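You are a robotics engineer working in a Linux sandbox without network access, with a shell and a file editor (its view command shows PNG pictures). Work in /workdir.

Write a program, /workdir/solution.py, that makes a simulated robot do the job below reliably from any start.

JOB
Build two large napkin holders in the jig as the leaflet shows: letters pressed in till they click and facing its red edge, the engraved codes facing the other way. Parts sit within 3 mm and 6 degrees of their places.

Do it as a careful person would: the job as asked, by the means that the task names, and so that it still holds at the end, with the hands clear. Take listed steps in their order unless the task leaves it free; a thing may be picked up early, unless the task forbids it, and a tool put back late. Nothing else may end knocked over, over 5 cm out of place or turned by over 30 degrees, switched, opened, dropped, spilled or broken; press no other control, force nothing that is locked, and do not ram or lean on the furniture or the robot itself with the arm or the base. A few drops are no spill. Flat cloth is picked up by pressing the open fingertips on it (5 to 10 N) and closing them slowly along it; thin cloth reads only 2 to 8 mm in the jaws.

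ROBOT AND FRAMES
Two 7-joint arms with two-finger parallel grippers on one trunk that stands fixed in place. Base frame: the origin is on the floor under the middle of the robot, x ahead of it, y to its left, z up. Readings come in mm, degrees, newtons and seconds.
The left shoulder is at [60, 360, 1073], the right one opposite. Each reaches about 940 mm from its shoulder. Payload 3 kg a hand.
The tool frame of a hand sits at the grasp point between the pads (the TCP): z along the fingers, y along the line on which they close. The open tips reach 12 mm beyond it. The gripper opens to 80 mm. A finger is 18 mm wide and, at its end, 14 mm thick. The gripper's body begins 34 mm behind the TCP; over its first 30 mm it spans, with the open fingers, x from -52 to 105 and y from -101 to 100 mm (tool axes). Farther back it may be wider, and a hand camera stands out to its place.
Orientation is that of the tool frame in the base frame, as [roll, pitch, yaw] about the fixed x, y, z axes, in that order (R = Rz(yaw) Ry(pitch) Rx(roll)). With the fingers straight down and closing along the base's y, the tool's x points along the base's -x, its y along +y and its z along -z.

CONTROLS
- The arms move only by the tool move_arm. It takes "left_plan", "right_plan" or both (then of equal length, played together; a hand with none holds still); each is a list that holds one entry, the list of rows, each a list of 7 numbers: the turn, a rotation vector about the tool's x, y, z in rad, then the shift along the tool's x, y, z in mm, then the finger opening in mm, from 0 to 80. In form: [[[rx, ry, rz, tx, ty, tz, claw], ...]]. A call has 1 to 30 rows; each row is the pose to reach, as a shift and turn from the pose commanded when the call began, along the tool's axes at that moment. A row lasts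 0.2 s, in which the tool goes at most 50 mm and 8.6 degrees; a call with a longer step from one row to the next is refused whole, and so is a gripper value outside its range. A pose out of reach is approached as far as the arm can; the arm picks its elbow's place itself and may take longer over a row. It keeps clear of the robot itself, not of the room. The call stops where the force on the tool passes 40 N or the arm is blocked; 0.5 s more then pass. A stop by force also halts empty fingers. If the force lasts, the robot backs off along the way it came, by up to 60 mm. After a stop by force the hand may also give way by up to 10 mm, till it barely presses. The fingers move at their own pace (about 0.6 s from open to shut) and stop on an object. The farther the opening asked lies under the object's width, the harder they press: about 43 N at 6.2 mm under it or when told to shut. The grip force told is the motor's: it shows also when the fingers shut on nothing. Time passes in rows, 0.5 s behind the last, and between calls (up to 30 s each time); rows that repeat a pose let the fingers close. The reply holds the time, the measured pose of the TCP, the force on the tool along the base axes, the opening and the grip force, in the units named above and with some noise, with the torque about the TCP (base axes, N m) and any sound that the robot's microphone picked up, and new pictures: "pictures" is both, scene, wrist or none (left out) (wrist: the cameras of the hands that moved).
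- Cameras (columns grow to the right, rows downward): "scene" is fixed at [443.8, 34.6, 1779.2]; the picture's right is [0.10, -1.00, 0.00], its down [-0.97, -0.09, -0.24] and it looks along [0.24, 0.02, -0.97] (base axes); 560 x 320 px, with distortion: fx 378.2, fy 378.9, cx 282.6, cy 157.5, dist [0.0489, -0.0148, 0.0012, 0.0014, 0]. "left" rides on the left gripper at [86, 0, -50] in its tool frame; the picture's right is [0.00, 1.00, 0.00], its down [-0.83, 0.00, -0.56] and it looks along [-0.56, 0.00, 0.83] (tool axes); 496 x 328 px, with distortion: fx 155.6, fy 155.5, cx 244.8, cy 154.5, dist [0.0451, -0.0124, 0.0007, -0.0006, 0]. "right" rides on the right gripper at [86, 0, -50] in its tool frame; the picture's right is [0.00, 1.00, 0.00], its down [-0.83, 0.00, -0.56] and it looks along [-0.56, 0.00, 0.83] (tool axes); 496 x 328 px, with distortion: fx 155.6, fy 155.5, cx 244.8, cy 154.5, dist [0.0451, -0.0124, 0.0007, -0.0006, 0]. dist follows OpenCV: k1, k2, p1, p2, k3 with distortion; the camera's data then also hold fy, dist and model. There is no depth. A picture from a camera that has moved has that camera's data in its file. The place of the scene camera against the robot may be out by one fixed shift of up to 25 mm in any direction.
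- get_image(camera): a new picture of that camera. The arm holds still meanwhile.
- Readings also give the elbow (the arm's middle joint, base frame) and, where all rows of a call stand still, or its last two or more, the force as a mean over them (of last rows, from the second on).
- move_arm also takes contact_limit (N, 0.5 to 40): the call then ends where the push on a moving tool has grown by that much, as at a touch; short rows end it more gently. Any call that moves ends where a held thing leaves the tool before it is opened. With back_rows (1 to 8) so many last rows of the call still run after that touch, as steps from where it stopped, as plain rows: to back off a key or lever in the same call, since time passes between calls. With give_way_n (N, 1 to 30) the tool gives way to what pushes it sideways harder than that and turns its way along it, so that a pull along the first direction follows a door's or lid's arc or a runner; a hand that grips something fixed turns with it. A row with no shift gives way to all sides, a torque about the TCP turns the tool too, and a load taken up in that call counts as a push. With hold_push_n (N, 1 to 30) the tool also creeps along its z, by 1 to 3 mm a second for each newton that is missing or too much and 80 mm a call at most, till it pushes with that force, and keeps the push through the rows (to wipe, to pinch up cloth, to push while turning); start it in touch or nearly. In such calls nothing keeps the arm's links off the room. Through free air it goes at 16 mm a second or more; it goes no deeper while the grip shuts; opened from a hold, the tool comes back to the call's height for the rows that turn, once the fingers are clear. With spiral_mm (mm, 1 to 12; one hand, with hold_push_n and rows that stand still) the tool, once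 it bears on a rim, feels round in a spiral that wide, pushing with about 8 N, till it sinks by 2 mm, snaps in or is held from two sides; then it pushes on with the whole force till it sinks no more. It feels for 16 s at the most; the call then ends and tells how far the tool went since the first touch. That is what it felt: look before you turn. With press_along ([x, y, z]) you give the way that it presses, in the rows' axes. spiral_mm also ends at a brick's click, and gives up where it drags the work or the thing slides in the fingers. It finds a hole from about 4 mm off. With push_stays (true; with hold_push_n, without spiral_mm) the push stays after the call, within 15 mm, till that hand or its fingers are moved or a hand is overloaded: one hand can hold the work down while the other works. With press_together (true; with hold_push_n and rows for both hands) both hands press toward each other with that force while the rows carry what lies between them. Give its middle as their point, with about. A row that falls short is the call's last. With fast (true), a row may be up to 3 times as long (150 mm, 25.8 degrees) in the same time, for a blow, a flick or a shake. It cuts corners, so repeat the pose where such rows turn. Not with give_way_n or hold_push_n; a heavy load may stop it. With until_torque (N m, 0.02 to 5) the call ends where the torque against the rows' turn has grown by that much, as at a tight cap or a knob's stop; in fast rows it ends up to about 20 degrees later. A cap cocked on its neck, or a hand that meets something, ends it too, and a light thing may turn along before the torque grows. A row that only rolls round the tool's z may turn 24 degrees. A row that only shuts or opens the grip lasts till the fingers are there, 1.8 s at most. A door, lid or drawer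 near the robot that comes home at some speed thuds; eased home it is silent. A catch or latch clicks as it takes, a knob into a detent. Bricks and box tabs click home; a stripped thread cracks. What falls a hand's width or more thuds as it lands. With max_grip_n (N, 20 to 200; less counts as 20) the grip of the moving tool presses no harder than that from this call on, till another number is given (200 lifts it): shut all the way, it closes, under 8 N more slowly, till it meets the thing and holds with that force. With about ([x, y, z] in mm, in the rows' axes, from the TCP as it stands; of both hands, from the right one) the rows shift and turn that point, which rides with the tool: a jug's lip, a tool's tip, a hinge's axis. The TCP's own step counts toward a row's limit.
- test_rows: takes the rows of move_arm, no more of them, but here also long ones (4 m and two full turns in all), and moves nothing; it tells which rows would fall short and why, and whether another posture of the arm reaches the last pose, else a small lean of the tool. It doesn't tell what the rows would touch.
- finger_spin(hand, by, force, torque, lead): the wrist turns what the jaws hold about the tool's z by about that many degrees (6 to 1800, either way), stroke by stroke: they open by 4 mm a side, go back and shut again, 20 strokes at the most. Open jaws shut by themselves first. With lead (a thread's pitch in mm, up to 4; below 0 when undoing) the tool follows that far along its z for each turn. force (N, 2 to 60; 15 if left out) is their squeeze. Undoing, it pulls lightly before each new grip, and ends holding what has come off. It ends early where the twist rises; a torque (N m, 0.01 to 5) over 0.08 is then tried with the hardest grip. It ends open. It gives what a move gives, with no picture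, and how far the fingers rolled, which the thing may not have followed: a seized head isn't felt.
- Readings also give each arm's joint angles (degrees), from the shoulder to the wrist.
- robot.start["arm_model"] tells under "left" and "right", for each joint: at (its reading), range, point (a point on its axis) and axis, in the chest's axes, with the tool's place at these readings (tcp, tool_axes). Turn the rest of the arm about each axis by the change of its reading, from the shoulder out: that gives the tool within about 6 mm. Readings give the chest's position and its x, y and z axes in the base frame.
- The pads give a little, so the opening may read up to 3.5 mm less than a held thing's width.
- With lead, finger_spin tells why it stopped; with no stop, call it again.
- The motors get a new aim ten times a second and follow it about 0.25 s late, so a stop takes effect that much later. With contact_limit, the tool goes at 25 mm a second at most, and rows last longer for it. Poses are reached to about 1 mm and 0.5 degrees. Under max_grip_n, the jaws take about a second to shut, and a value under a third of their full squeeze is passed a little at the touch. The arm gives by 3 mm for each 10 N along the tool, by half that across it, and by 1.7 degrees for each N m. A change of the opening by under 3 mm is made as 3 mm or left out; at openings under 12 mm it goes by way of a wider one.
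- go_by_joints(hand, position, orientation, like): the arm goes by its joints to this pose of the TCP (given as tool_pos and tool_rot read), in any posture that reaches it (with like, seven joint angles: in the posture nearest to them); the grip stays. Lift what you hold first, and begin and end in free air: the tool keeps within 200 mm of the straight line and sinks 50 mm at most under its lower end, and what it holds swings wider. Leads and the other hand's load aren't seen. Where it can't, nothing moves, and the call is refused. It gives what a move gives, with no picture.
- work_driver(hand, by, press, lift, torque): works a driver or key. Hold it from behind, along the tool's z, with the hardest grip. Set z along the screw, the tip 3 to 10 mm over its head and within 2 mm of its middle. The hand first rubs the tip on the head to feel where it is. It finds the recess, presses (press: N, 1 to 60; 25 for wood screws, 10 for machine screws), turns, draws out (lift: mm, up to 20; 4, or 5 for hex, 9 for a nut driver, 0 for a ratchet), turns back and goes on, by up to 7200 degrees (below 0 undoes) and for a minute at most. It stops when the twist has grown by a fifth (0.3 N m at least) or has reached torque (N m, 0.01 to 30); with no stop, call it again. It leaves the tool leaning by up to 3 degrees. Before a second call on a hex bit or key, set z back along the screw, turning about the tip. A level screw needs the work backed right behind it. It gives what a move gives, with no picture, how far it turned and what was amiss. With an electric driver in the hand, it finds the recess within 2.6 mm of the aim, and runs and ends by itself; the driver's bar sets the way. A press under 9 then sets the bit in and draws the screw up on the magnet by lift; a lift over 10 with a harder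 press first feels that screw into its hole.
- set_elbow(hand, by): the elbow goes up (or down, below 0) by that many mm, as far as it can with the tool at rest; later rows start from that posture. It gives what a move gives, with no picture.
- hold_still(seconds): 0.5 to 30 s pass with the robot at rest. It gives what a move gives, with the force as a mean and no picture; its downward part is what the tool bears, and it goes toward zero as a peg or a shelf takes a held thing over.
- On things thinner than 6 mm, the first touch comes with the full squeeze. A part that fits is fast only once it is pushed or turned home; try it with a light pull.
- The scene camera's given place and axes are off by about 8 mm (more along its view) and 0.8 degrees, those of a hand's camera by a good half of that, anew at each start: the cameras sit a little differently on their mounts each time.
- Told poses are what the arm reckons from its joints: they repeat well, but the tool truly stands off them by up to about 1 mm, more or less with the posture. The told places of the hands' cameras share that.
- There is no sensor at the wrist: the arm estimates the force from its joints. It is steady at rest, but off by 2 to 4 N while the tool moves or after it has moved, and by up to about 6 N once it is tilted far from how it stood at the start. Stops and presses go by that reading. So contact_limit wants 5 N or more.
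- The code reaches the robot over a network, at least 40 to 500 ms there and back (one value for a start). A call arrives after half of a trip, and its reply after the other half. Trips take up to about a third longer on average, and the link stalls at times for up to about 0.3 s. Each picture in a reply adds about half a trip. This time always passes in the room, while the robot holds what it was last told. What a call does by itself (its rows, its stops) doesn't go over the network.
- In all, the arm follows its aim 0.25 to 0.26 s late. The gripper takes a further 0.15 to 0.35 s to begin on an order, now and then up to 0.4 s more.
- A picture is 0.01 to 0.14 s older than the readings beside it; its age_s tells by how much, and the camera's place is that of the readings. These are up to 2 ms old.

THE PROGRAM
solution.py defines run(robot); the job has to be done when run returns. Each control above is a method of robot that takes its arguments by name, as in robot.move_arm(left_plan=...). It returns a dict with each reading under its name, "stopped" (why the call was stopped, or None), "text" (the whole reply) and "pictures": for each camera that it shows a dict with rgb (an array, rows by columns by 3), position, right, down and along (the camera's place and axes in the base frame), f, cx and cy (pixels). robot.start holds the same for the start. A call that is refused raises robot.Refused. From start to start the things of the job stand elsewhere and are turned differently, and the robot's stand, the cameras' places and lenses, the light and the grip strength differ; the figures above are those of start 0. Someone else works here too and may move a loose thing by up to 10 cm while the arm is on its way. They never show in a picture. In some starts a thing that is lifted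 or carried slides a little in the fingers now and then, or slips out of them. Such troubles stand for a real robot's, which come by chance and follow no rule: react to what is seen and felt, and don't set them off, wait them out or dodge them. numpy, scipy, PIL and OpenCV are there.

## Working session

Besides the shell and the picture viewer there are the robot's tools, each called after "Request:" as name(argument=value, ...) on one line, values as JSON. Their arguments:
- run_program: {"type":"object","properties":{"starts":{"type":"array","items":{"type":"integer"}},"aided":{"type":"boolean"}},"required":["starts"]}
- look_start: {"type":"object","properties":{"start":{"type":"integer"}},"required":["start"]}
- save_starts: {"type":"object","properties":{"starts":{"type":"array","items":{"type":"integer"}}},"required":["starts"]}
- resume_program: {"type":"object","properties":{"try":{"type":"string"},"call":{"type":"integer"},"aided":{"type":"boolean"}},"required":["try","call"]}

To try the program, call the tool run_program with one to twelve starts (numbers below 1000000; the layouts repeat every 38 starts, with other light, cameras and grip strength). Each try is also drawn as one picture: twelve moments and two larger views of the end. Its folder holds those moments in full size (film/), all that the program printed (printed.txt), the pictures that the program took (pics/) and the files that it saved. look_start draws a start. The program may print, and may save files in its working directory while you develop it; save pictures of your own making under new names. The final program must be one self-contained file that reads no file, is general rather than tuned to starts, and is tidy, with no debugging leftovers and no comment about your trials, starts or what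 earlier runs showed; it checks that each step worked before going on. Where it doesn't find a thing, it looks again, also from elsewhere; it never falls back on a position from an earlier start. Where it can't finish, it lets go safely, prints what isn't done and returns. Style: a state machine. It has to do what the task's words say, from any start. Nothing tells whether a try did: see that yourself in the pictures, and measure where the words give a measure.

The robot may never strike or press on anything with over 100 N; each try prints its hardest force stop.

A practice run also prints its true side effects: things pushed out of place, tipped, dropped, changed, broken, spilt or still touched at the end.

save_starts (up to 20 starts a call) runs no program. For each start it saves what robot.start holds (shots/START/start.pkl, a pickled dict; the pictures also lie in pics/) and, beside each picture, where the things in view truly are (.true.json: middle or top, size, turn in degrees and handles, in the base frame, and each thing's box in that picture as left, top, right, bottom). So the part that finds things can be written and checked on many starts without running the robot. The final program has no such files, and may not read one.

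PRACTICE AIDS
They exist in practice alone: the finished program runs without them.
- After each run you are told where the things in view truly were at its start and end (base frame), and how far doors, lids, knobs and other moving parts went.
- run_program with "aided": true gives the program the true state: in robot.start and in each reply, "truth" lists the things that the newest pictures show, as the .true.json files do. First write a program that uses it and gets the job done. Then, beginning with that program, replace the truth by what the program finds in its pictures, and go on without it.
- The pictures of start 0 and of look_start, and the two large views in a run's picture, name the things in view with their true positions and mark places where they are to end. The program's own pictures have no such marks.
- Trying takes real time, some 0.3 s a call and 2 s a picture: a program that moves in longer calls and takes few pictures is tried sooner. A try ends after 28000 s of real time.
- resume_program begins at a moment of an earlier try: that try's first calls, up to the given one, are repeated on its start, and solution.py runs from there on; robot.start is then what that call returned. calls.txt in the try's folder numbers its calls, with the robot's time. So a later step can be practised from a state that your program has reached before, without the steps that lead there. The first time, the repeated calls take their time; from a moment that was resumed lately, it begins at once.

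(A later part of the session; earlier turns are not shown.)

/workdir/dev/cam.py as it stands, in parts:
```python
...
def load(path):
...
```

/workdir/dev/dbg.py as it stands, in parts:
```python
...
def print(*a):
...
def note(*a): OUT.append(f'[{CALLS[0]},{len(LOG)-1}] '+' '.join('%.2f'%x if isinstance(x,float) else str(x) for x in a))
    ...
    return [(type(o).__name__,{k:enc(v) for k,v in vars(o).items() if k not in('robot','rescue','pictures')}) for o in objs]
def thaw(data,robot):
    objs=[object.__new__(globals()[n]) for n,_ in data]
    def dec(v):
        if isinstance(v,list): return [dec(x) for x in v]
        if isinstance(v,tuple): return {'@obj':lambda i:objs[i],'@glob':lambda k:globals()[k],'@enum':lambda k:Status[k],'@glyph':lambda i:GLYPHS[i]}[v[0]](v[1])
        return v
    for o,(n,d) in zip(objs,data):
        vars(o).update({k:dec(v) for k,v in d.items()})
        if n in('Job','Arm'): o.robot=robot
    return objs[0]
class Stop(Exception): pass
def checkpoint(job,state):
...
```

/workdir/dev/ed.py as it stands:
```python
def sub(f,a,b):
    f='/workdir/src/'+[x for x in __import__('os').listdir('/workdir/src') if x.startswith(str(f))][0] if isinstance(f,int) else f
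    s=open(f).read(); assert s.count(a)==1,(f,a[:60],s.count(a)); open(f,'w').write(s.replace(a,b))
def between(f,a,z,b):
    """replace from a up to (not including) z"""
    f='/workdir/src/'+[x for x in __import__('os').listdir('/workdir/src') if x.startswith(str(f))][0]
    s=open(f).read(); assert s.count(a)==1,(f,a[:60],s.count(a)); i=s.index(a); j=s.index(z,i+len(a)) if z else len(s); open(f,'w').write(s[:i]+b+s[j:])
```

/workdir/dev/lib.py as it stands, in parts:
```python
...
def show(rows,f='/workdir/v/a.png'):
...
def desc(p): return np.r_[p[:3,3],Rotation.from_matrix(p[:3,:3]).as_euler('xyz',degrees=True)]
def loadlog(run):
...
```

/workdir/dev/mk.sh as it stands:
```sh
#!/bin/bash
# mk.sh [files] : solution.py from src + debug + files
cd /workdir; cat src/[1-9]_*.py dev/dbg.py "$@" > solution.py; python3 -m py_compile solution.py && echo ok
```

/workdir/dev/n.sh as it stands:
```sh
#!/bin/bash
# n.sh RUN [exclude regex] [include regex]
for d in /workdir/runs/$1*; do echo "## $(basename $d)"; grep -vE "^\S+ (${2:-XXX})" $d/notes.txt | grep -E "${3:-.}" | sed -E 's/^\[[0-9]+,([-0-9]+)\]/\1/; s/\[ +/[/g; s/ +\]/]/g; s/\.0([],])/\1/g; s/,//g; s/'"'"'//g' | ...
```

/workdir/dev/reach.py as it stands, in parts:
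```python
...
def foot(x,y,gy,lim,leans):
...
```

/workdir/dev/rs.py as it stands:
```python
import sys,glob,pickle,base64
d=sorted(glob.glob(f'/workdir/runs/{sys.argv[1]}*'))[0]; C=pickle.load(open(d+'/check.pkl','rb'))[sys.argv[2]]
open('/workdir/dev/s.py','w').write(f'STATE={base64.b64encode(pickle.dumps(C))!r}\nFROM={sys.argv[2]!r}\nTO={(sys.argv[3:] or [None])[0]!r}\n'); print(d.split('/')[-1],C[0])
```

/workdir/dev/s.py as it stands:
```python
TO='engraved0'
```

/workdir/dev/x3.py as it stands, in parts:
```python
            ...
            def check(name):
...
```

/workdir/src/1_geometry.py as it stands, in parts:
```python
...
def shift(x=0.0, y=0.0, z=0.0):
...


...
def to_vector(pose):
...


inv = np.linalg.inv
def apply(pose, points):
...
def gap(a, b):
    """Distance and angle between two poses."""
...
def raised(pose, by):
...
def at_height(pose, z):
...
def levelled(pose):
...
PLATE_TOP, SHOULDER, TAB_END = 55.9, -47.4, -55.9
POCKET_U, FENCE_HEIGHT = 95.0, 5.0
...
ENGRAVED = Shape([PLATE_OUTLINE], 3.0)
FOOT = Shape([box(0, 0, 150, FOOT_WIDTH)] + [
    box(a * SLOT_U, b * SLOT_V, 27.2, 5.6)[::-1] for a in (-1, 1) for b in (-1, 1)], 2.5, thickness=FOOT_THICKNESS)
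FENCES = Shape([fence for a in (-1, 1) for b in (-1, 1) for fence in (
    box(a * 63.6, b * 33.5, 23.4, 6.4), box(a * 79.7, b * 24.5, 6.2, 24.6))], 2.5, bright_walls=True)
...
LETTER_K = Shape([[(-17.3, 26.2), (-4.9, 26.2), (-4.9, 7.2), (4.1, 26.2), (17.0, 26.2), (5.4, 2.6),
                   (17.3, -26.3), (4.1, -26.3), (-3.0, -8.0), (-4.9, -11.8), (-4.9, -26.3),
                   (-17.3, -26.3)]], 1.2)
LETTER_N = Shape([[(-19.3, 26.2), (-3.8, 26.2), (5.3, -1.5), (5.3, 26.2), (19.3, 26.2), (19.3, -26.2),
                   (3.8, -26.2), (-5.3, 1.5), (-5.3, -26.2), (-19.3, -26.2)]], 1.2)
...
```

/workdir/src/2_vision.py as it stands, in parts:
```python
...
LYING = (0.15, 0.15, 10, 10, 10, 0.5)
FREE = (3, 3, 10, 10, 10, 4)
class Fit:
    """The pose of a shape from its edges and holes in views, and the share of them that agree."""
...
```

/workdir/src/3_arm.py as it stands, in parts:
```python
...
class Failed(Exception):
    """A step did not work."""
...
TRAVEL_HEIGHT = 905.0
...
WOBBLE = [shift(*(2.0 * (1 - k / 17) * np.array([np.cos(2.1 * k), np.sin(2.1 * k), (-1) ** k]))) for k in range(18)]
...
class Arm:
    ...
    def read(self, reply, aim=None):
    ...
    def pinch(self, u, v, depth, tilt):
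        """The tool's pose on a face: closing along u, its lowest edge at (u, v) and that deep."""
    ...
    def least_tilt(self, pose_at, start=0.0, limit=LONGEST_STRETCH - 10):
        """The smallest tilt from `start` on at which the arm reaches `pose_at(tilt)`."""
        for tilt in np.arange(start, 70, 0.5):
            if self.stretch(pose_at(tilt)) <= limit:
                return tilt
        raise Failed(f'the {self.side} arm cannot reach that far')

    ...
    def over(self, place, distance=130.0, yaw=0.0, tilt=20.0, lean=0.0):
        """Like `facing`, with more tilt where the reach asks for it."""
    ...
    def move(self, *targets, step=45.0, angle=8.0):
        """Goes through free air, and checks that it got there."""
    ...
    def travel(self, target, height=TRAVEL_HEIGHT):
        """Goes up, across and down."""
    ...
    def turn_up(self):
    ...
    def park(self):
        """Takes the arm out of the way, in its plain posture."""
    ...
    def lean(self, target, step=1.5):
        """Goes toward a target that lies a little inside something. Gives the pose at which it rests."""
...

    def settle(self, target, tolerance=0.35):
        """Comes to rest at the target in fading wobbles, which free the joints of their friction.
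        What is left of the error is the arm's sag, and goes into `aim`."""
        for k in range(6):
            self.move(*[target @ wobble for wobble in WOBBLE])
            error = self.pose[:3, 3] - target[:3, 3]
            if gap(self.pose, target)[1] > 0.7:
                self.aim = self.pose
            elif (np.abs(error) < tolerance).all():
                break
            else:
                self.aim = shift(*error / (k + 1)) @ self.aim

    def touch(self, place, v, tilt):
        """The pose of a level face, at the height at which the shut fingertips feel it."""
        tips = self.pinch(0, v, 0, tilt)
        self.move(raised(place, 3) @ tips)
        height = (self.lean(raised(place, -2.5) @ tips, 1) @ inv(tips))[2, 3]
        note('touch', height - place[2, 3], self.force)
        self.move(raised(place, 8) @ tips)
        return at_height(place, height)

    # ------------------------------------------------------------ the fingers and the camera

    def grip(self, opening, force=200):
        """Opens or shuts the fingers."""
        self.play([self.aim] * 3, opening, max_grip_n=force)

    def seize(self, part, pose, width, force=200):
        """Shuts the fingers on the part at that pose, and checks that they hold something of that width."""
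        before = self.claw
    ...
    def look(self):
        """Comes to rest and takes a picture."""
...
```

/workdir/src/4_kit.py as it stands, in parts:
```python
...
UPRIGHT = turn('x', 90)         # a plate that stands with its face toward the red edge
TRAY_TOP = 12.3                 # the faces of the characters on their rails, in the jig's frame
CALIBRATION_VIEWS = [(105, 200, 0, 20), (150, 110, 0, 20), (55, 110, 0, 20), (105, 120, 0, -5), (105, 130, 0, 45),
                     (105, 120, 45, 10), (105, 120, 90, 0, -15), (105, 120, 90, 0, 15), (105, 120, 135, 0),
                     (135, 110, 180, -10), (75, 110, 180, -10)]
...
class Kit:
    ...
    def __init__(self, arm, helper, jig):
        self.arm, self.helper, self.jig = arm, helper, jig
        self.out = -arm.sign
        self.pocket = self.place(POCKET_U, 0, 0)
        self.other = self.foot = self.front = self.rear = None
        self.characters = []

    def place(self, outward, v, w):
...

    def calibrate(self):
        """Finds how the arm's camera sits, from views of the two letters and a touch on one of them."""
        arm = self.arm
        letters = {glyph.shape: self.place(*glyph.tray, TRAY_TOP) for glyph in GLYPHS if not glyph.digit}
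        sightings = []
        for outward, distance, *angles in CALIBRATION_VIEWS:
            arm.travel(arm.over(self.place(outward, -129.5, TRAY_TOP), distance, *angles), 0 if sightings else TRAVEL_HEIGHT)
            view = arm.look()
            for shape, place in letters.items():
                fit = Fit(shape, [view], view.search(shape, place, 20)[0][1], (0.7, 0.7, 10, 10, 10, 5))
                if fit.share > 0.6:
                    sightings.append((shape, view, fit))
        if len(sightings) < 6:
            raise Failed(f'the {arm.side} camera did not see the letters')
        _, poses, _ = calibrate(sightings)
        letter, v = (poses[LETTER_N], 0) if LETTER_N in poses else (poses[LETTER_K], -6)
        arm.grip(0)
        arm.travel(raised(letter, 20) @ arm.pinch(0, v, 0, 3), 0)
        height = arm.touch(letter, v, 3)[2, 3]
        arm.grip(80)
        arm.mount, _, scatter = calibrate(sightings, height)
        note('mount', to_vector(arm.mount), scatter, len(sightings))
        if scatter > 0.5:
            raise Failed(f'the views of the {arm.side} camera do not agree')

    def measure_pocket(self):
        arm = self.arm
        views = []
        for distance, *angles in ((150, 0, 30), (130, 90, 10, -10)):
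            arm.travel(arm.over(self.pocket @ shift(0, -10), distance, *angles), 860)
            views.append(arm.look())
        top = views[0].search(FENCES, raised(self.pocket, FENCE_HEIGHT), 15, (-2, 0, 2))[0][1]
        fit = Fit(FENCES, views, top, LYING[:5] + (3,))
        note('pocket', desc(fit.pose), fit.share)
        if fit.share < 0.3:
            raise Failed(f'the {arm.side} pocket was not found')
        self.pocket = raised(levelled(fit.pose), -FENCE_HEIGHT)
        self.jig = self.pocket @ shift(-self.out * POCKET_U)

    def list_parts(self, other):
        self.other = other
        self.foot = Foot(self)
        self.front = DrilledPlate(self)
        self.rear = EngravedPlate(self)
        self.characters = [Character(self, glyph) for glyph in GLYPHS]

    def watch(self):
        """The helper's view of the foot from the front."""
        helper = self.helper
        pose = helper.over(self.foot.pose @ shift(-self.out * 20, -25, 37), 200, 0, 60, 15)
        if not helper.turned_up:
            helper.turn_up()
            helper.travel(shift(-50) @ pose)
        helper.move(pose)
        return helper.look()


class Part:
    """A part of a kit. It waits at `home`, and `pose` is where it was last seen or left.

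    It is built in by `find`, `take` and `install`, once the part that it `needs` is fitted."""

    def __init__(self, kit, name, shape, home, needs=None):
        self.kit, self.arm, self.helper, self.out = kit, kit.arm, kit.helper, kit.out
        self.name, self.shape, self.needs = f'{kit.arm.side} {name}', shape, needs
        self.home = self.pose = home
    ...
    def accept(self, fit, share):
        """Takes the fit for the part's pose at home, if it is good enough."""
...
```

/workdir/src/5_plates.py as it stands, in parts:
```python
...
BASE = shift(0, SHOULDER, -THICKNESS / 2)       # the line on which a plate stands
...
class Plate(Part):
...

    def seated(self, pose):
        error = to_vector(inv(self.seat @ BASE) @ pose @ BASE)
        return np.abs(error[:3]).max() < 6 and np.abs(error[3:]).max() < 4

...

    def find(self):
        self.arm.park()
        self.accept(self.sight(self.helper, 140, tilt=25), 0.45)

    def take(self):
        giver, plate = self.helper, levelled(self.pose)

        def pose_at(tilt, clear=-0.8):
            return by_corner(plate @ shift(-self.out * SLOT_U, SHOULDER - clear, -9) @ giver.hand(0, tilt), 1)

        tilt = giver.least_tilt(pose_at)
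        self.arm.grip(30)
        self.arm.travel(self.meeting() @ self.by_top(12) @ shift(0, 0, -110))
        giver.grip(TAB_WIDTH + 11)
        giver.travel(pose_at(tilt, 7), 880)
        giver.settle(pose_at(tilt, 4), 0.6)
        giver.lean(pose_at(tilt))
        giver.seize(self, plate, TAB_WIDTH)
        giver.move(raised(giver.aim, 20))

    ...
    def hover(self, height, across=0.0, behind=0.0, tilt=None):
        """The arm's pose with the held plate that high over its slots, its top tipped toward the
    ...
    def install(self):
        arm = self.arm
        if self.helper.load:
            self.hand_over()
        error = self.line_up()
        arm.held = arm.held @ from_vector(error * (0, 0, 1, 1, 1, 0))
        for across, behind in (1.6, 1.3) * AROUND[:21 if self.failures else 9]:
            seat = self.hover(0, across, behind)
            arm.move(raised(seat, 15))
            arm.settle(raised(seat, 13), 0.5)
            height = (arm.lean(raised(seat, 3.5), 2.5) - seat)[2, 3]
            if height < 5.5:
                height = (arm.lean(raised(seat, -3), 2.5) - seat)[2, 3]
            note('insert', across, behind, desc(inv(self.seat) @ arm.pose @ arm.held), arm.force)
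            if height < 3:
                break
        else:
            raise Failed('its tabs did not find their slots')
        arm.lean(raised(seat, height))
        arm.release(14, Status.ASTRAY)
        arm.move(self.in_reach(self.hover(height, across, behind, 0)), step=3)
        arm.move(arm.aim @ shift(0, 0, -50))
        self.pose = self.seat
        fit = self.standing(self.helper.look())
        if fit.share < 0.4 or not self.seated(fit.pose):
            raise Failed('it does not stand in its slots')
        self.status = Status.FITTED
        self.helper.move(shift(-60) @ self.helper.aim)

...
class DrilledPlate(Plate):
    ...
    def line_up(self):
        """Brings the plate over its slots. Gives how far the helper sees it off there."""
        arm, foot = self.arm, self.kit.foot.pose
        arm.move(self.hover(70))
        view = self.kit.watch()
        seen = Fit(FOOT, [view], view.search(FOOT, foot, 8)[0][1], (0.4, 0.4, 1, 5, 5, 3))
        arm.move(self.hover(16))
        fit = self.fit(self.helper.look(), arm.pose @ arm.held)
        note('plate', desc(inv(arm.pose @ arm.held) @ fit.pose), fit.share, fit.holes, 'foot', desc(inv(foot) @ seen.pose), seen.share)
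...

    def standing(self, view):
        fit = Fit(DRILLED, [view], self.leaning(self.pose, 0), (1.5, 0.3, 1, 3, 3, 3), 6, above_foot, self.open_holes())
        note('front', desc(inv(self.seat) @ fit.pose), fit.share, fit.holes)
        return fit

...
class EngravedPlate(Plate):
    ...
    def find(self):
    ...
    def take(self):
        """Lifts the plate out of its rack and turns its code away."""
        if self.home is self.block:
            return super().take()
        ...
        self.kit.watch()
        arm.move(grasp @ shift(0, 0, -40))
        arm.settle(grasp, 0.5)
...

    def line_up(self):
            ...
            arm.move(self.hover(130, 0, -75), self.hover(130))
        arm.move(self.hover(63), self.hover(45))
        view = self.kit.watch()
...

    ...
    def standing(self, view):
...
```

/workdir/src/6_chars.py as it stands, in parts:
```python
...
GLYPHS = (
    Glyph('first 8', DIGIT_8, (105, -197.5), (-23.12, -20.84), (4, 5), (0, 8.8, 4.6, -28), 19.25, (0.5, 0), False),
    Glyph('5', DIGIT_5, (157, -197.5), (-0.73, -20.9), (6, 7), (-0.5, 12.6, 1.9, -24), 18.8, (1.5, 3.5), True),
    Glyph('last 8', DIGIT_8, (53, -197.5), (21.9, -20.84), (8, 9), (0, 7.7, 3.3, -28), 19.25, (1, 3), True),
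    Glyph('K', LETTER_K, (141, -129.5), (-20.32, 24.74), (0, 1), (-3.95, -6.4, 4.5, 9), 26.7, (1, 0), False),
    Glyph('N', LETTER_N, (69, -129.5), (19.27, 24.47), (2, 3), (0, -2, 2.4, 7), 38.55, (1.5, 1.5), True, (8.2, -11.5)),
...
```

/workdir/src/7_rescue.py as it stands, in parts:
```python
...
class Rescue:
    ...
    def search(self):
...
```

```bash
cd /workdir; cat > /tmp/e.py <<'EOF'
exec(open('/workdir/dev/ed.py').read())
# survey
between(4,"    def calibrate(self):","    def list_parts", '''    def calibrate(self):
        """Finds how the arm's camera sits, from views of the two letters and a touch on one of them."""
        arm = self.arm
        trays = {glyph.shape: glyph.tray for glyph in GLYPHS if not glyph.digit}

        def centre_jig(poses):
            self.jig = shift(*np.mean([(pose - self.place(*trays[shape], TRAY_TOP))[:3, 3] for shape, pose in poses], 0)) @ self.jig

        sightings = []
        for outward, distance, *angles in CALIBRATION_VIEWS:
            arm.travel(arm.over(self.place(outward, -129.5, TRAY_TOP), distance, *angles), 0 if sightings else TRAVEL_HEIGHT)
            view = arm.look()
            matches = {shape: view.search(shape, self.place(*tray, TRAY_TOP), 25 if sightings else 45)[0][1] for shape, tray in trays.items()}
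            fits = {shape: Fit(shape, [view], pose, (0.7, 0.7, 10, 10, 10, 5)) for shape, pose in matches.items()}
            seen = [shape for shape in trays if fits[shape].share > 0.6]
            if seen and not sightings:
                centre_jig((shape, matches[shape]) for shape in seen)
            sightings += [(shape, view, fits[shape]) for shape in seen]
        if len(sightings) < 6:
            raise Failed(f'the {arm.side} camera did not see the letters')
        _, poses, _ = calibrate(sightings)
        letter, v = (poses[LETTER_N], 0) if LETTER_N in poses else (poses[LETTER_K], -6)
        arm.grip(0)
        arm.travel(raised(letter, 20) @ arm.pinch(0, v, 0, 3), 0)
        height = arm.touch(letter, v, 3)[2, 3]
        arm.grip(80)
        arm.mount, poses, scatter = calibrate(sightings, height)
        note('mount', to_vector(arm.mount), scatter, len(sightings))
        if scatter > 0.5:
            raise Failed(f'the views of the {arm.side} camera do not agree')
        centre_jig(poses.items())

    def measure_pocket(self):
        arm, self.pocket = self.arm, self.place(POCKET_U, 0, 0)
        views = []
        for distance, *angles in ((150, 0, 30), (130, 90, 10, -10)):
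            arm.travel(arm.over(self.pocket @ shift(0, -10), distance, *angles), 860)
            views.append(arm.look())
        top = raised(self.pocket, FENCE_HEIGHT)
        guesses = [top] + [pose for reach in (6, 25) for _, pose in views[0].search(FENCES, top, reach, (-2, 0, 2))[:1]]
        fit = max((Fit(FENCES, views, guess, LYING[:5] + (3,)) for guess in guesses), key=lambda fit: fit.share)
        note('pocket', desc(fit.pose), fit.share, to_vector(inv(top) @ fit.pose))
        if fit.share < 0.65:
            raise Failed(f'the {arm.side} pocket was not found')
        self.pocket = raised(levelled(fit.pose), -FENCE_HEIGHT)
        self.jig = self.pocket @ shift(-self.out * POCKET_U)

''')
sub(4,"""        self.pocket = self.place(POCKET_U, 0, 0)
        self.other = self.foot""","""        self.pocket = self.other = self.foot""")
between(3,"    def touch(self, place, v, tilt):","    # ------------------------------------------------------------ the fingers",'''    def touch(self, place, v, tilt):
        """The pose of a level face, at the height at which the shut fingertips feel it."""
        tips = self.pinch(0, v, 0, tilt)
        self.move(raised(place, 3) @ tips)
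        for depth in (2.5, 4.5, 6.5):
            felt = at_height(place, (self.lean(raised(place, -depth) @ tips, 1) @ inv(tips))[2, 3])
            note('touch', (felt - place)[2, 3], self.force)
            if (felt - place)[2, 3] > 1.3 - depth:
                break
        self.move(raised(felt, 8) @ tips)
        return felt

''')
between(3,"    def settle(self, target, tolerance=0.35):","    def touch",'''    def settle(self, target, tolerance=0.35, point=(0, 0, 0)):
        """Brings a point of the tool's frame to rest where the target has it, in fading wobbles, which free
        the joints of their friction. What is left of the error is the arm's sag, and goes into `aim`."""
        for k in range(6):
            self.move(*[target @ wobble for wobble in WOBBLE])
            error = apply(self.pose, point) - apply(target, point)
            if gap(self.pose, target)[1] > 0.7:
                self.aim = self.pose
            elif (np.abs(error) < tolerance).all():
                break
            else:
                self.aim = shift(*error / (k + 1)) @ self.aim

''')
EOF
python3 /tmp/e.py; grep -n "settle" src/*.py | head -20; cat dev/clear.py | head -30
```

```text
src/3_arm.py:219:    def settle(self, target, tolerance=0.35, point=(0, 0, 0)):
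src/4_kit.py:194:            arm.settle(pose_at(tilt, u, v, 9), 0.5)
src/5_plates.py:63:        giver.settle(pose_at(tilt, 4), 0.6)
src/5_plates.py:112:            arm.settle(raised(seat, 13), 0.5)
src/5_plates.py:145:        arm.settle(astride, 0.5)
src/5_plates.py:271:        arm.settle(grasp, 0.5)
src/6_chars.py:88:        arm.settle(place @ pinch, (0.35, 0.35, 0.2))
src/6_chars.py:146:            arm.settle(self.presented(12.5, u, v), 0.3)
src/7_rescue.py:261:        arm.settle(above, 0.5)
src/7_rescue.py:270:        arm.settle(raised(tool, 9), 0.5)
exec(open('/workdir/dev/lib.py').read())
from scipy.spatial import cKDTree, ConvexHull
def surf(corners,step=4.0):
    corners=np.array(corners,float); h=ConvexHull(corners); out=[]
    for s in h.simplices:
        a,b,c=corners[s]; n=int(max(np.linalg.norm(b-a),np.linalg.norm(c-a),np.linalg.norm(c-b))/step)+1
        i,j=np.mgrid[:n+1,:n+1]; m=i+j<=n; out.append(a+np.outer(i[m]/n,b-a)+np.outer(j[m]/n,c-a))
    p=np.vstack(out); _,k=np.unique(np.round(p/step*1.2),axis=0,return_index=True); return np.vstack([p[k],corners])
def bx(x,y,z): return [(a,b,c) for a in x for b in y for c in z]
def fingers(o):
    P=[]
    for s in (-1,1):
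        P.append(surf(bx((-9,9),(s*o/2,s*(o/2+14)),(-9,12)),2))
        P.append(surf(bx((-9.5,9.5),(s*(o/2+7),s*(o/2+14)),(-9,))+bx((-12,12),(s*(o/2+12),s*(o/2+31)),(-36,)),3))
    return np.vstack(P)
BODY=surf(bx((-20,20),(-101,101),(-34,))+bx((-31,31),(-101,101),(-100,-107)))
BLOCK=surf(bx((-52,-29),(-17,17),(-44,-81)))
CAM=np.vstack([surf([(x,y,z) for x,z in ((94,-49),(111,-70),(94,-83),(77,-62)) for y in (-12,12)]),surf(bx((25,90),(-6,6),(-62,-78)))])
LINK=surf([(43*np.cos(a),43*np.sin(a),z) for a in np.arange(16)*np.pi/8 for z in (-107,-260)],6)
PARTS=dict(body=BODY,block=BLOCK,cam=CAM,link=LINK)
def hand(o): return np.vstack([fingers(o),BODY,BLOCK,CAM,LINK])
def boxdist(p,lo,hi):
    d=np.maximum(np.array(lo)-p,p-np.array(hi)); return np.where((d<0).all(1),d.max(1),np.linalg.norm(np.maximum(d,0),axis=1)).min()
class FakeRobot:
    start=pickle.load(open('/workdir/shots/36/start.pkl','rb'))
L,R=Arm(FakeRobot,'left'),Arm(FakeRobot,'right')
LAYOUTS=[(505,-45),(505,-95),(505,105),(505,5),(555,-45),(555,-95),(555,105),(555,5),(555,55),(605,-45),(605,-95),(605,105),(605,5),(605,55),(655,-45),(655,5),(655,55)]
SEATS=dict(K=(-20.32,24.74),N=(19.27,24.47),f=(-0.73,-20.9),l=(-23.12,-20.84),r=(21.9,-20.84))
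def tipgrip(arm,u,v,d,t): return by_corner(shift(u,v,-d)@arm.hand(0,t),1 if t<0 else -1) if t else shift(u,v,-d)@arm.hand(0,0)@shift(0,0,-12)
```

```bash
cd /workdir; cat > /tmp/e.py <<'EOF'
exec(open('/workdir/dev/ed.py').read())
between(4,"    def watch(self):","class Part:",'''    def watch(self, high=False):
        """The helper's view from the front, of the foot or of what is high over it."""
        helper = self.helper
        height, distance, tilt = (82, 240, 70) if high else (37, 200, 60)
        pose = helper.over(self.foot.pose @ shift(-self.out * 20, -25, height), distance, 0, tilt, 15)
        if not helper.turned_up:
            helper.turn_up()
            helper.travel(shift(-50) @ pose)
        helper.move(pose)
        return helper.look()


''')
sub(4,'''    def seated(self, pose):
        error = to_vector(inv(self.seat) @ pose)
''','''    def measure_seat(self):
        """Looks again where the foot lies, past the plate that stands in its front slots."""
        arm = self.arm
        arm.travel(arm.over(self.pose @ shift(0, 15), 230, 0, 15))
        fit = Fit(FOOT, [arm.look()], self.pose, LYING, 4, lambda points, _: points[:, 1] > -12)
        note('foot', to_vector(inv(self.pose) @ fit.pose), to_vector(inv(self.seat) @ fit.pose), fit.share)
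        if fit.share > 0.5 and self.seated(fit.pose):
            self.pose = fit.pose

    def seated(self, pose):
        error = to_vector(inv(self.seat) @ pose)
''')
between(5,"    def find(self):\n        if self.home is self.block:","    def take(self):\n        \"\"\"Lifts the plate out",'''    def find(self):
        arm, views = self.arm, []
        for hand in (self.helper, arm):
            hand.park()
        self.kit.foot.measure_seat()
        if self.home is self.block:
            return super().find()
        for outward, tilt in ((25, 35), (-25, 25)):
            place = self.pose @ ENGRAVED.flip @ inv(UPRIGHT) @ shift(self.out * outward, 0, 10)
            arm.travel(arm.over(place, 180, 0, tilt), 0 if views else TRAVEL_HEIGHT)
            views.append(arm.look())
        fit = Fit(ENGRAVED, views, self.pose @ ENGRAVED.flip, FREE, 10)
        fit.pose = fit.pose @ ENGRAVED.flip
        self.accept(fit, 0.4)

''')
sub(5,"        self.kit.watch()\n        arm.move(grasp @ shift(0, 0, -40))","        arm.move(grasp @ shift(0, 0, -40))")
between(5,"        arm.move(self.hover(63), self.hover(45))","    def standing(self, view):\n        fit = Fit(ENGRAVED",'''        arm.move(self.hover(63))
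        view = self.kit.watch(high=True)
        front.pose = front.seat
        seen = front.standing(view).pose @ BASE
        fit = Fit(ENGRAVED, [view], arm.pose @ arm.held, (0.3, 0.3, 5, 5, 5, 1), 10, lambda points, _: points[:, 1] > -10)
        note('rear', desc(inv(arm.pose @ arm.held) @ fit.pose), fit.share)
        arm.look()  # note
        arm.move(self.hover(16))  # note
        arm.look()  # note
        return (fit.share > 0.5) * (to_vector(inv(arm.pose @ arm.held) @ fit.pose) - to_vector(inv(front.pose @ BASE) @ seen))

''')
sub(5,"arm.settle(raised(seat, 13), 0.5)","arm.settle(raised(seat, 13), 0.5, apply(arm.held, (0, TAB_END, 0)))")
sub('dev/dbg.py',"        if n in('Job','Arm'): o.robot=robot\n","        if n in('Job','Arm'): o.robot=robot\n        if n=='Arm' and robot and not hasattr(o,'model'): o.chest,o.model=shift(0,0,1072.9),START['arm_model'][o.side]\n")
sub('dev/dbg.py',"def thaw(data,robot):","def thaw(data,robot):\n    START=robot.start if robot else None")
EOF
python3 /tmp/e.py; python3 dev/rs.py 070_start13 FIND:right_engraved_plate; dev/mk.sh dev/s.py; python3 -c "
import pickle; s=pickle.load(open('/workdir/shots/13/start.pkl','rb')); print(s.keys())"
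```

```text
070_start13 1129
ok
dict_keys(['stopped', 'text', 'time_s', 'left_tool_pos', 'left_tool_rot', 'left_ft_force', 'left_ft_torque', 'left_gripper_width', 'left_gripper_force', 'left_joint angles', 'left_elbow', 'right_tool_pos', 'right_tool_rot', 'right_ft_force', 'right_ft_torque', 'right_gripper_width', 'right_gripper_force', 'right_joint angles', 'right_elbow', 'chest position', 'chest axes', 'pictures', 'arm_model'])
```

```bash
cd /workdir; python3 - <<'EOF'
exec(open('/workdir/dev/ed.py').read())
sub('dev/dbg.py',"        if n=='Arm' and robot and not hasattr(o,'model'): o.chest,o.model=shift(0,0,1072.9),START['arm_model'][o.side]\n","")
sub('dev/dbg.py',"def thaw(data,robot):\n    START=robot.start if robot else None","def thaw(data,robot):")
open('dev/rs.py','w').write('''import sys,glob,pickle,base64,numpy as np
d=sorted(glob.glob(f'/workdir/runs/{sys.argv[1]}*'))[0]; C=pickle.load(open(d+'/check.pkl','rb'))[sys.argv[2]]
for n,o in C[2]:
    if n=='Arm' and 'model' not in o:
        s=pickle.load(open(f"/workdir/shots/{int(d.split('start')[-1])%38}/start.pkl",'rb')); o['model']=s['arm_model'][o['side']]; o['chest']=np.eye(4); o['chest'][:3,3]=s['chest position']
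open('/workdir/dev/s.py','w').write(f'STATE={base64.b64encode(pickle.dumps(C))!r}\\nFROM={sys.argv[2]!r}\\nTO={(sys.argv[3:] or [None])[0]!r}\\n'); print(d.split('/')[-1],C[0])
''')
EOF
python3 dev/rs.py 070_start13 FIND:left_engraved_plate INSPECT; dev/mk.sh dev/s.py
```

```text
070_start13 1088
ok
```

Request:
resume_program(try="070_start13", call=1088, aided=true)

```text
start 13: the program ran to its end; ended at 2244 s after 155 calls; force stops 2, the hardest at 47 N; side effects: nh menu0 is still touched; picture: runs/072_start13/film.png
truly, at the start (base frame, mm): large slotted foot middle [605.0, 220.0, 758.0], turned -90.0 degrees; large engraved plate middle [695.0, 220.0, 804.0], turned -90.0 degrees; large drilled plate middle [828.0, 220.0, 797.0], turned -90.0 degrees; large slotted foot middle [605.0, -410.0, 758.0], turned -90.0 degrees; large engraved plate middle [695.0, -410.0, 804.0], turned -90.0 degrees; large drilled plate middle [827.0, -410.0, 797.0], turned -90.0 degrees; large letter k middle [676.0, 46.0, 755.0], turned -90.0 degrees; large letter n middle [676.0, -26.0, 755.0], turned -90.0 degrees; large digit eight middle [608.0, 10.0, 755.0], turned -90.0 degrees; large digit five middle [608.0, 62.0, 755.0], turned -90.0 degrees; large digit eight middle [608.0, -42.0, 755.0], turned -90.0 degrees; large letter k middle [676.0, -236.0, 755.0], turned -90.0 degrees; large letter n middle [676.0, -164.0, 755.0], turned -90.0 degrees; large digit eight middle [608.0, -148.0, 755.0], turned -90.0 degrees; large digit five middle [608.0, -252.0, 755.0], turned -90.0 degrees; large digit eight middle [608.0, -200.0, 755.0], turned -90.0 degrees
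truly, at the end (base frame, mm): large slotted foot middle [872.0, -41.0, 761.0], turned 164.0 degrees; large engraved plate middle [474.0, 415.0, 992.0], turned -135.0 degrees; large drilled plate middle [729.0, -191.0, 761.0], turned -89.0 degrees; large slotted foot middle [783.0, -190.0, 779.0], turned -89.0 degrees; large engraved plate middle [708.0, -112.0, 768.0], turned 80.0 degrees; large drilled plate middle [860.0, -119.0, 778.0], turned 167.0 degrees; large letter k middle [876.0, -147.0, 774.0], turned 168.0 degrees; large letter n middle [840.0, -139.0, 791.0], turned 167.0 degrees; large digit eight middle [886.0, -103.0, 769.0], turned 167.0 degrees; large digit five middle [866.0, -99.0, 778.0], turned 167.0 degrees; large digit eight middle [846.0, -94.0, 788.0], turned 167.0 degrees; large letter k middle [676.0, -236.0, 756.0], turned -90.0 degrees; large letter n middle [664.0, -152.0, 755.0], turned -123.0 degrees; napkin holder leaflet middle [1041.0, -95.0, 873.0], turned -95.0 degrees
stopped
```

```bash
cd /workdir; W=220 dev/n.sh 072 | head -70
```

```text
## 072_start13
-1 == FIND:left_engraved_plate 1956
0 foot [-0.01 -0.04 -0.59 -1.06 0.28 0.18] [-0.08 0.06 -0.48 -0.52 -0.04 0.68] 1.00
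2 find left engraved plate [-0.62 -1.89 0.58 0.04 -0.14 0.08] 0.74 0
2 == TAKE:left_engraved_plate 1966
2 joints left [50. 38. -33. 84. -13. 76. 115.] 7.1
2 seize left engraved plate 5.20 5.50
2 joints left [39. 24. -27. 106. 14. 53. 6.] 3.4
2 joints left [9. 21. -2. 109. 46. 54. -112.] 3.6
2 == INSTALL:left_engraved_plate 1998
2 FAILED INSTALL left engraved plate the right arm cannot reach that far
2 == RECOVER:left_engraved_plate 2000
2 == INSTALL:left_engraved_plate+ 2001
2 FAILED INSTALL left engraved plate the right arm cannot reach that far
2 == RECOVER:left_engraved_plate+ 2002
2 == INSTALL:left_engraved_plate++ 2003
2 FAILED INSTALL left engraved plate the right arm cannot reach that far
2 == RECOVER:left_engraved_plate++ 2004
2 == INSTALL:left_engraved_plate+++ 2005
2 FAILED INSTALL left engraved plate the right arm cannot reach that far
2 == RECOVER:left_engraved_plate+++ 2006
2 == INSTALL:left_engraved_plate++++ 2007
2 FAILED INSTALL left engraved plate the right arm cannot reach that far
2 == RECOVER:left_engraved_plate++++ 2008
2 == INSTALL:left_engraved_plate+++++ 2009
2 FAILED INSTALL left engraved plate the right arm cannot reach that far
2 == RECOVER:left_engraved_plate+++++ 2010
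2 == FIND:right_engraved_plate 2011
2 joints left [15. -1. 0. 129. 0. 52. -119.] 1.8
3 foot [-0.01 0.01 0.27 -0.16 0.05 0.42] [0.1 -0.04 0.44 -0.33 -0.17 1.37] 0.99
5 find right engraved plate [0.37 -1.27 0.85 0.34 0.16 0.76] 0.66 0
5 == TAKE:right_engraved_plate 2029
5 joints right [44. 29. -41. 102. -18. 60. 105.] 7.5
5 seize right engraved plate 5.20 5.50
5 joints right [20. 20. -25. 110. 11. 52. -10.] 3.6
5 joints right [-1. 24. -12. 105. 43. 68. -125.] 3.6
5 == INSTALL:right_engraved_plate 2071
6 held [-25.72 -18.03 -8.47 -3.02 1.17 -15.3] 0.47 0
6 joints left [35. 51. -2. 66. -35. 72. -102.] 2.9
6 joints left [38. 48. -0. 77. -61. 69. -61.] 1.8
6 joints left [37. 43. 0. 92. -93. 62. -48.] 1.6
6 joints left [33. 37. -2. 102. -132. 41. -29.] 1.8
7 held [-0.19 1.03 -2.39 4.88 1.46 0.22] 0.66 0
7 off [1.22 0.44 1.47 7.85 -2.65 -6.93]
7 off [-0.07 1.14 -0.51 -12.17 0.05 -7.82]
7 ! move_arm stopped in row 2 (right hand): the force on the tool passed its limit at 47 N (the readings are from after the stop); the commanded pose is now the measured one
7 MOVE FAILED target [753.2 -187.82 939.09 -174.09 34.59 -85.47] at [754.5 -184.5 954.8 -174.2 33.8 -86.1] q [13. 33.6 -6.2 91.9 46.4 55.1 -111.7]
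7 FAILED INSTALL right engraved plate the right arm did not get to its pose (stopped in row 2 (right hand): the force on the tool passed its limit at 47 N (the readings are from after the stop); the commanded pose is now
7 == RECOVER:right_engraved_plate 2095
7 off [0.17 0.62 0.19 4.24 0.91 5.77]
7 == INSTALL:right_engraved_plate+ 2098
8 held [-0.21 3.51 0.11 0.05 0.03 1.84] 0.54 0
8 joints left [12. 56. 38. 66. -65. 83. -93.] 1.9
8 joints left [21. 51. 25. 77. -79. 79. -58.] 1.8
8 joints left [26. 44. 15. 92. -100. 68. -48.] 1.4
8 joints left [33. 37. -2. 102. -132. 41. -29.] 1.8
8 off [-0.46 0.26 -0.24 11.96 5.34 -10.02]
8 ! move_arm stopped in row 2 (left hand): the force on the tool passed its limit at 40 N (the readings are from after the stop); the commanded pose is now the measured one
8 MOVE FAILED target [746.02 -103.47 948.38 -176.99 48.38 89.57] at [751. -95.3 946.6 -176.8 48.3 90.6] q [-7.6 72.4 62.4 66.1 -15. 45.1 -66.4]
8 FAILED INSTALL right engraved plate the left arm did not get to its pose (stopped in row 2 (left hand): the force on the tool passed its limit at 40 N (the readings are from after the stop); the commanded pose is now t
8 == RECOVER:right_engraved_plate+ 2117
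8 off [-0.76 0.02 -0.84 13.94 -3. -21.78]
8 off [-0.32 0.69 -0.24 7. 1.99 -1.35]
8 == INSTALL:right_engraved_plate++ 2121
9 held [-9.3 10.87 -5.9 -4.87 0.95 -3.67] 0.43 0
9 off [-0.6 0. -0.02 -1.18 5.59 -3.36]
9 joints left [14. 56. 34. 65. -63. 83. -93.] 1.9
9 joints left [21. 51. 24. 76. -78. 79. -58.] 1.8
9 joints left [26. 44. 14. 92. -100. 68. -49.] 1.4
9 joints left [32. 37. -2. 102. -132. 42. -30.] 1.7
```

View /workdir/runs/072_start13/film.png

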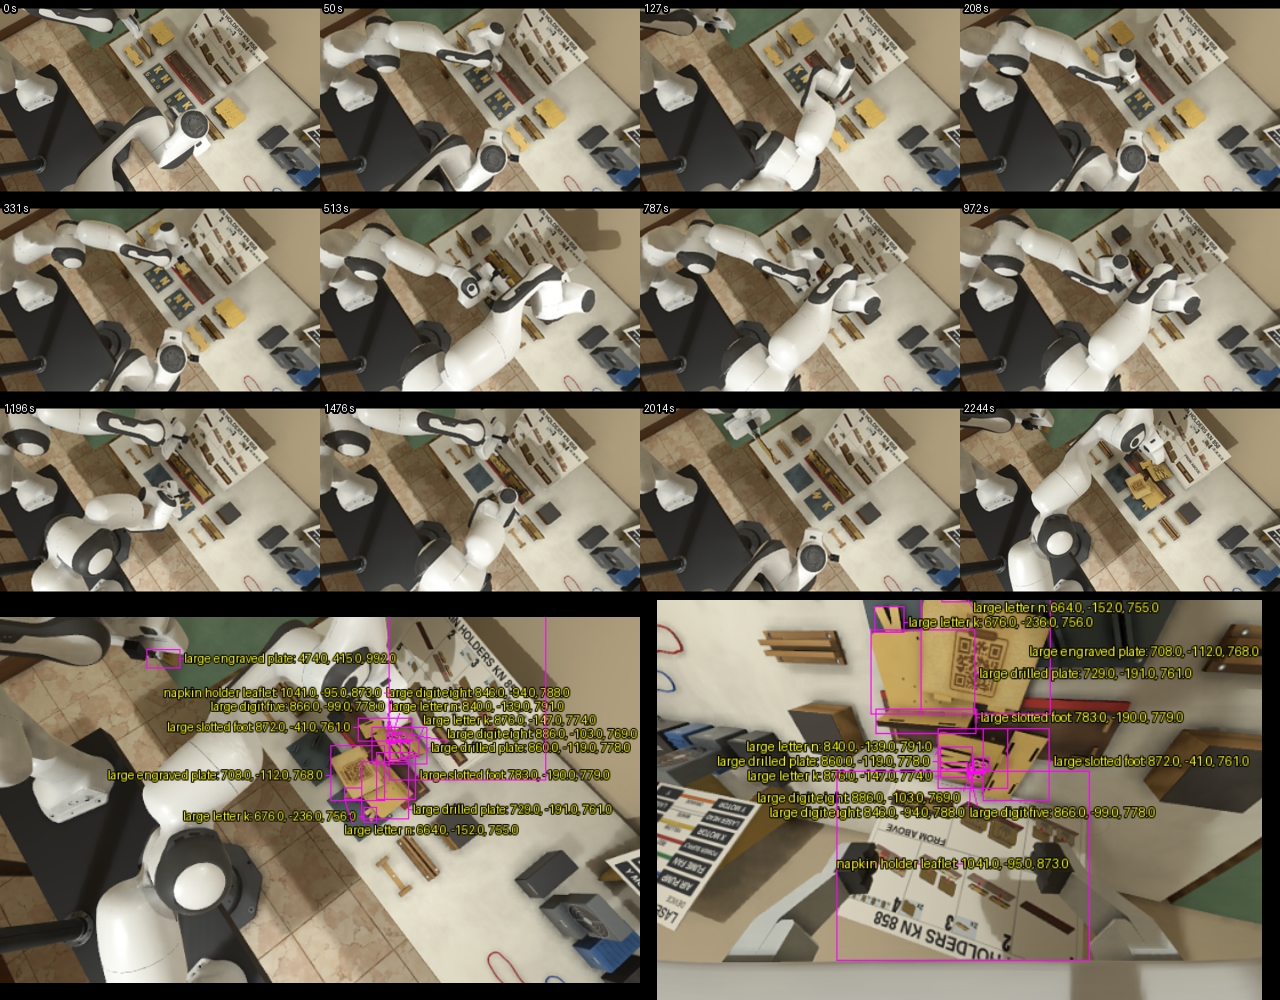

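```bash
cd /workdir; python3 - <<'EOF'
exec(open('/workdir/dev/ed.py').read())
sub(3,"np.arange(start, 70, 0.5)","np.arange(start, 78, 0.5)")
sub(5,"        if self.helper.load:\n","        if self.helper.load is self:\n")
EOF
dev/mk.sh dev/s.py
```

```text
ok
```

Request:
resume_program(try="070_start13", call=1088, aided=true)

```text
start 13: the program ran to its end; ended at 2201 s after 166 calls; force stops 6, the hardest at 56 N; side effects: nh menu0 is still touched; nh menu1 is still touched; picture: runs/073_start13/film.png
truly, at the start (base frame, mm): large slotted foot middle [605.0, 220.0, 758.0], turned -90.0 degrees; large engraved plate middle [695.0, 220.0, 804.0], turned -90.0 degrees; large drilled plate middle [828.0, 220.0, 797.0], turned -90.0 degrees; large slotted foot middle [605.0, -410.0, 758.0], turned -90.0 degrees; large engraved plate middle [695.0, -410.0, 804.0], turned -90.0 degrees; large drilled plate middle [827.0, -410.0, 797.0], turned -90.0 degrees; large letter k middle [676.0, 46.0, 755.0], turned -90.0 degrees; large letter n middle [676.0, -26.0, 755.0], turned -90.0 degrees; large digit eight middle [608.0, 10.0, 755.0], turned -90.0 degrees; large digit five middle [608.0, 62.0, 755.0], turned -90.0 degrees; large digit eight middle [608.0, -42.0, 755.0], turned -90.0 degrees; large letter k middle [676.0, -236.0, 755.0], turned -90.0 degrees; large letter n middle [676.0, -164.0, 755.0], turned -90.0 degrees; large digit eight middle [608.0, -148.0, 755.0], turned -90.0 degrees; large digit five middle [608.0, -252.0, 755.0], turned -90.0 degrees; large digit eight middle [608.0, -200.0, 755.0], turned -90.0 degrees
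truly, at the end (base frame, mm): large slotted foot middle [805.0, -1.0, 753.0], turned -90.0 degrees; large engraved plate middle [649.0, -137.0, 870.0], turned 144.0 degrees; large drilled plate middle [779.0, -190.0, 806.0], turned -90.0 degrees; large slotted foot middle [804.0, -190.0, 753.0], turned -90.0 degrees; large engraved plate middle [828.0, -190.0, 826.0], turned 90.0 degrees; large drilled plate middle [780.0, -1.0, 806.0], turned -90.0 degrees; large letter k middle [775.0, 20.0, 830.0], turned -90.0 degrees; large letter n middle [775.0, -20.0, 830.0], turned -90.0 degrees; large digit eight middle [778.0, 23.0, 785.0], turned -90.0 degrees; large digit five middle [778.0, 0.0, 785.0], turned -90.0 degrees; large digit eight middle [778.0, -22.0, 785.0], turned -90.0 degrees; large letter k middle [676.0, -236.0, 755.0], turned -90.0 degrees; large letter n middle [666.0, -150.0, 754.0], turned -123.0 degrees; large digit eight middle [777.0, -211.0, 785.0], turned -90.0 degrees; large digit five middle [777.0, -189.0, 785.0], turned -90.0 degrees; large digit eight middle [777.0, -166.0, 785.0], turned -90.0 degrees
stopped
```

```bash
cd /workdir; W=160 dev/n.sh 073 'joints' | head -50; cat > dev/b1.py <<'EOF'
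exec(open('/workdir/dev/lib.py').read())
log=loadlog(sys.argv[1]); idx=[int(a) for a in sys.argv[2:]]
ims=[np.array(Image.fromarray(np.clip(np.asarray(log[i]['cam']['rgb'])*1.2,0,255).astype(np.uint8)).resize((620,410),Image.BICUBIC)) for i in idx]
show([ims[k:k+2] for k in range(0,len(ims),2)])
EOF
```

```text
## 073_start13
-1 == FIND:left_engraved_plate 1956
0 foot [-0.02 -0. -0.67 -1.08 0.45 0.16] [-0.1 0.09 -0.56 -0.54 0.13 0.66] 1.00
2 find left engraved plate [-0.42 -2.16 0.82 -0.22 -0.01 0.14] 0.76 0
2 == TAKE:left_engraved_plate 1966
2 seize left engraved plate 5.20 5.50
2 == INSTALL:left_engraved_plate 2001
3 front [0.46 -1.79 -0.14 -2. -0.15 -0.02] 0.63 0
3 rear [-0.71 1.03 0.03 0. -0.04 -0.44] 0.51
5 ! move_arm stopped in row 3 (left hand): the force on the tool passed its limit at 40 N (the readings are from after the stop); the commanded pose is now the 
5 MOVE FAILED target [827.05 47.69 818.96 178.77 35.31 88.72] at [829.4 47.9 845.8 180. 35.6 89.6] q [15.4 70.9 1.2 43.2 38.3 61.5 -92.3]
5 FAILED INSTALL left engraved plate the left arm did not get to its pose (stopped in row 3 (left hand): the force on the tool passed its limit at 40 N (the rea
5 == RECOVER:left_engraved_plate 2019
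5 == INSTALL:left_engraved_plate+ 2021
6 front [0.38 -2.21 -1.13 -2.12 -0.12 0.1] 0.59 0
6 rear [11.31 24.91 0.6 0.07 0.14 31.92] 0.36
7 off [-1.28 -0.19 0.59 -11.71 4.71 -16.99]
7 ! move_arm stopped in row 2 (left hand): the force on the tool passed its limit at 54 N (the readings are from after the stop); the commanded pose is now the 
7 MOVE FAILED target [827.99 47.68 819.97 180. 35.31 89.42] at [834.3 48.2 840.8 178.3 35.4 88.6] q [15. 72.1 2.3 42.1 37.1 60.1 -92.7]
7 FAILED INSTALL left engraved plate the left arm did not get to its pose (stopped in row 2 (left hand): the force on the tool passed its limit at 54 N (the rea
7 == RECOVER:left_engraved_plate+ 2027
7 == INSTALL:left_engraved_plate++ 2029
8 front [0.25 -2.73 -1.38 -2.56 -0.21 0.33] 0.60 0
8 rear [5.18 9.09 -0.55 -0.01 -0.06 14.07] 0.07
9 ! move_arm stopped in row 3 (left hand): the force on the tool passed its limit at 40 N (the readings are from after the stop); the commanded pose is now the 
9 MOVE FAILED target [827.99 47.68 819.97 180. 35.31 89.42] at [827.2 47.7 840.8 -179.7 35.5 89.4] q [14.6 70.9 3. 44.1 36.7 60.9 -92.5]
9 FAILED INSTALL left engraved plate the left arm did not get to its pose (stopped in row 3 (left hand): the force on the tool passed its limit at 40 N (the rea
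9 == RECOVER:left_engraved_plate++ 2034
9 == INSTALL:left_engraved_plate+++ 2036
10 front [0.25 -2.26 -1.05 -2.13 -0.31 0.46] 0.68 0
10 rear [9.22 22.09 -0.44 0.01 -0.05 29.35] 0.25
11 off [0.06 0.01 -0.06 -6.31 1.31 -10.52]
11 off [0.14 -0.09 -0.22 -6.27 1.71 -10.3]
11 MOVE FAILED target [827.99 47.68 819.97 180. 35.31 89.42] at [829.7 48.5 832. -179.7 35.4 89.7] q [14.4 73.9 3.6 40. 35.5 61.6 -91.4]
11 FAILED INSTALL left engraved plate the left arm did not get to its pose (out of reach)
11 == RECOVER:left_engraved_plate+++ 2042
11 off [-0.28 0.1 0.16 11.34 -1.01 16.49]
11 == INSTALL:left_engraved_plate++++ 2045
12 front [0.99 -2.93 2.37 1.04 -0.11 0.4] 0.56 0
12 rear [0.62 8.28 -2.11 -0.11 -0.23 10.66] 0.09
13 off [0.37 -1.19 0.1 -11.1 0.71 -15.71]
13 ! move_arm stopped in row 2 (left hand): the force on the tool passed its limit at 44 N (the readings are from after the stop); the commanded pose is now the
13 MOVE FAILED target [827.99 47.68 819.97 180. 35.31 89.42] at [829.7 48.1 839.3 -179.8 36.2 89.1] q [13.5 72.7 5.2 41.3 34.7 61.6 -92.]
13 FAILED INSTALL left engraved plate the left arm did not get to its pose (stopped in row 2 (left hand): the force on the tool passed its limit at 44 N (the re
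13 == RECOVER:left_engraved_plate++++ 2051
13 == INSTALL:left_engraved_plate+++++ 2053
14 front [1.24 -3.24 2.32 0.69 -0.19 0.34] 0.59 0
14 rear [11.59 24.34 0.73 0.1 0.16 31.22] 0.32
15 off [-0.04 -1.09 -0.06 -10.18 1.61 -15.99]
15 ! move_arm stopped in row 2 (left hand): the force on the tool passed its limit at 56 N (the readings are from after the stop); the commanded pose is now the
```

```bash
cd /workdir; python3 dev/b1.py 073 0 3 4 5
```

```text
(no output)
```

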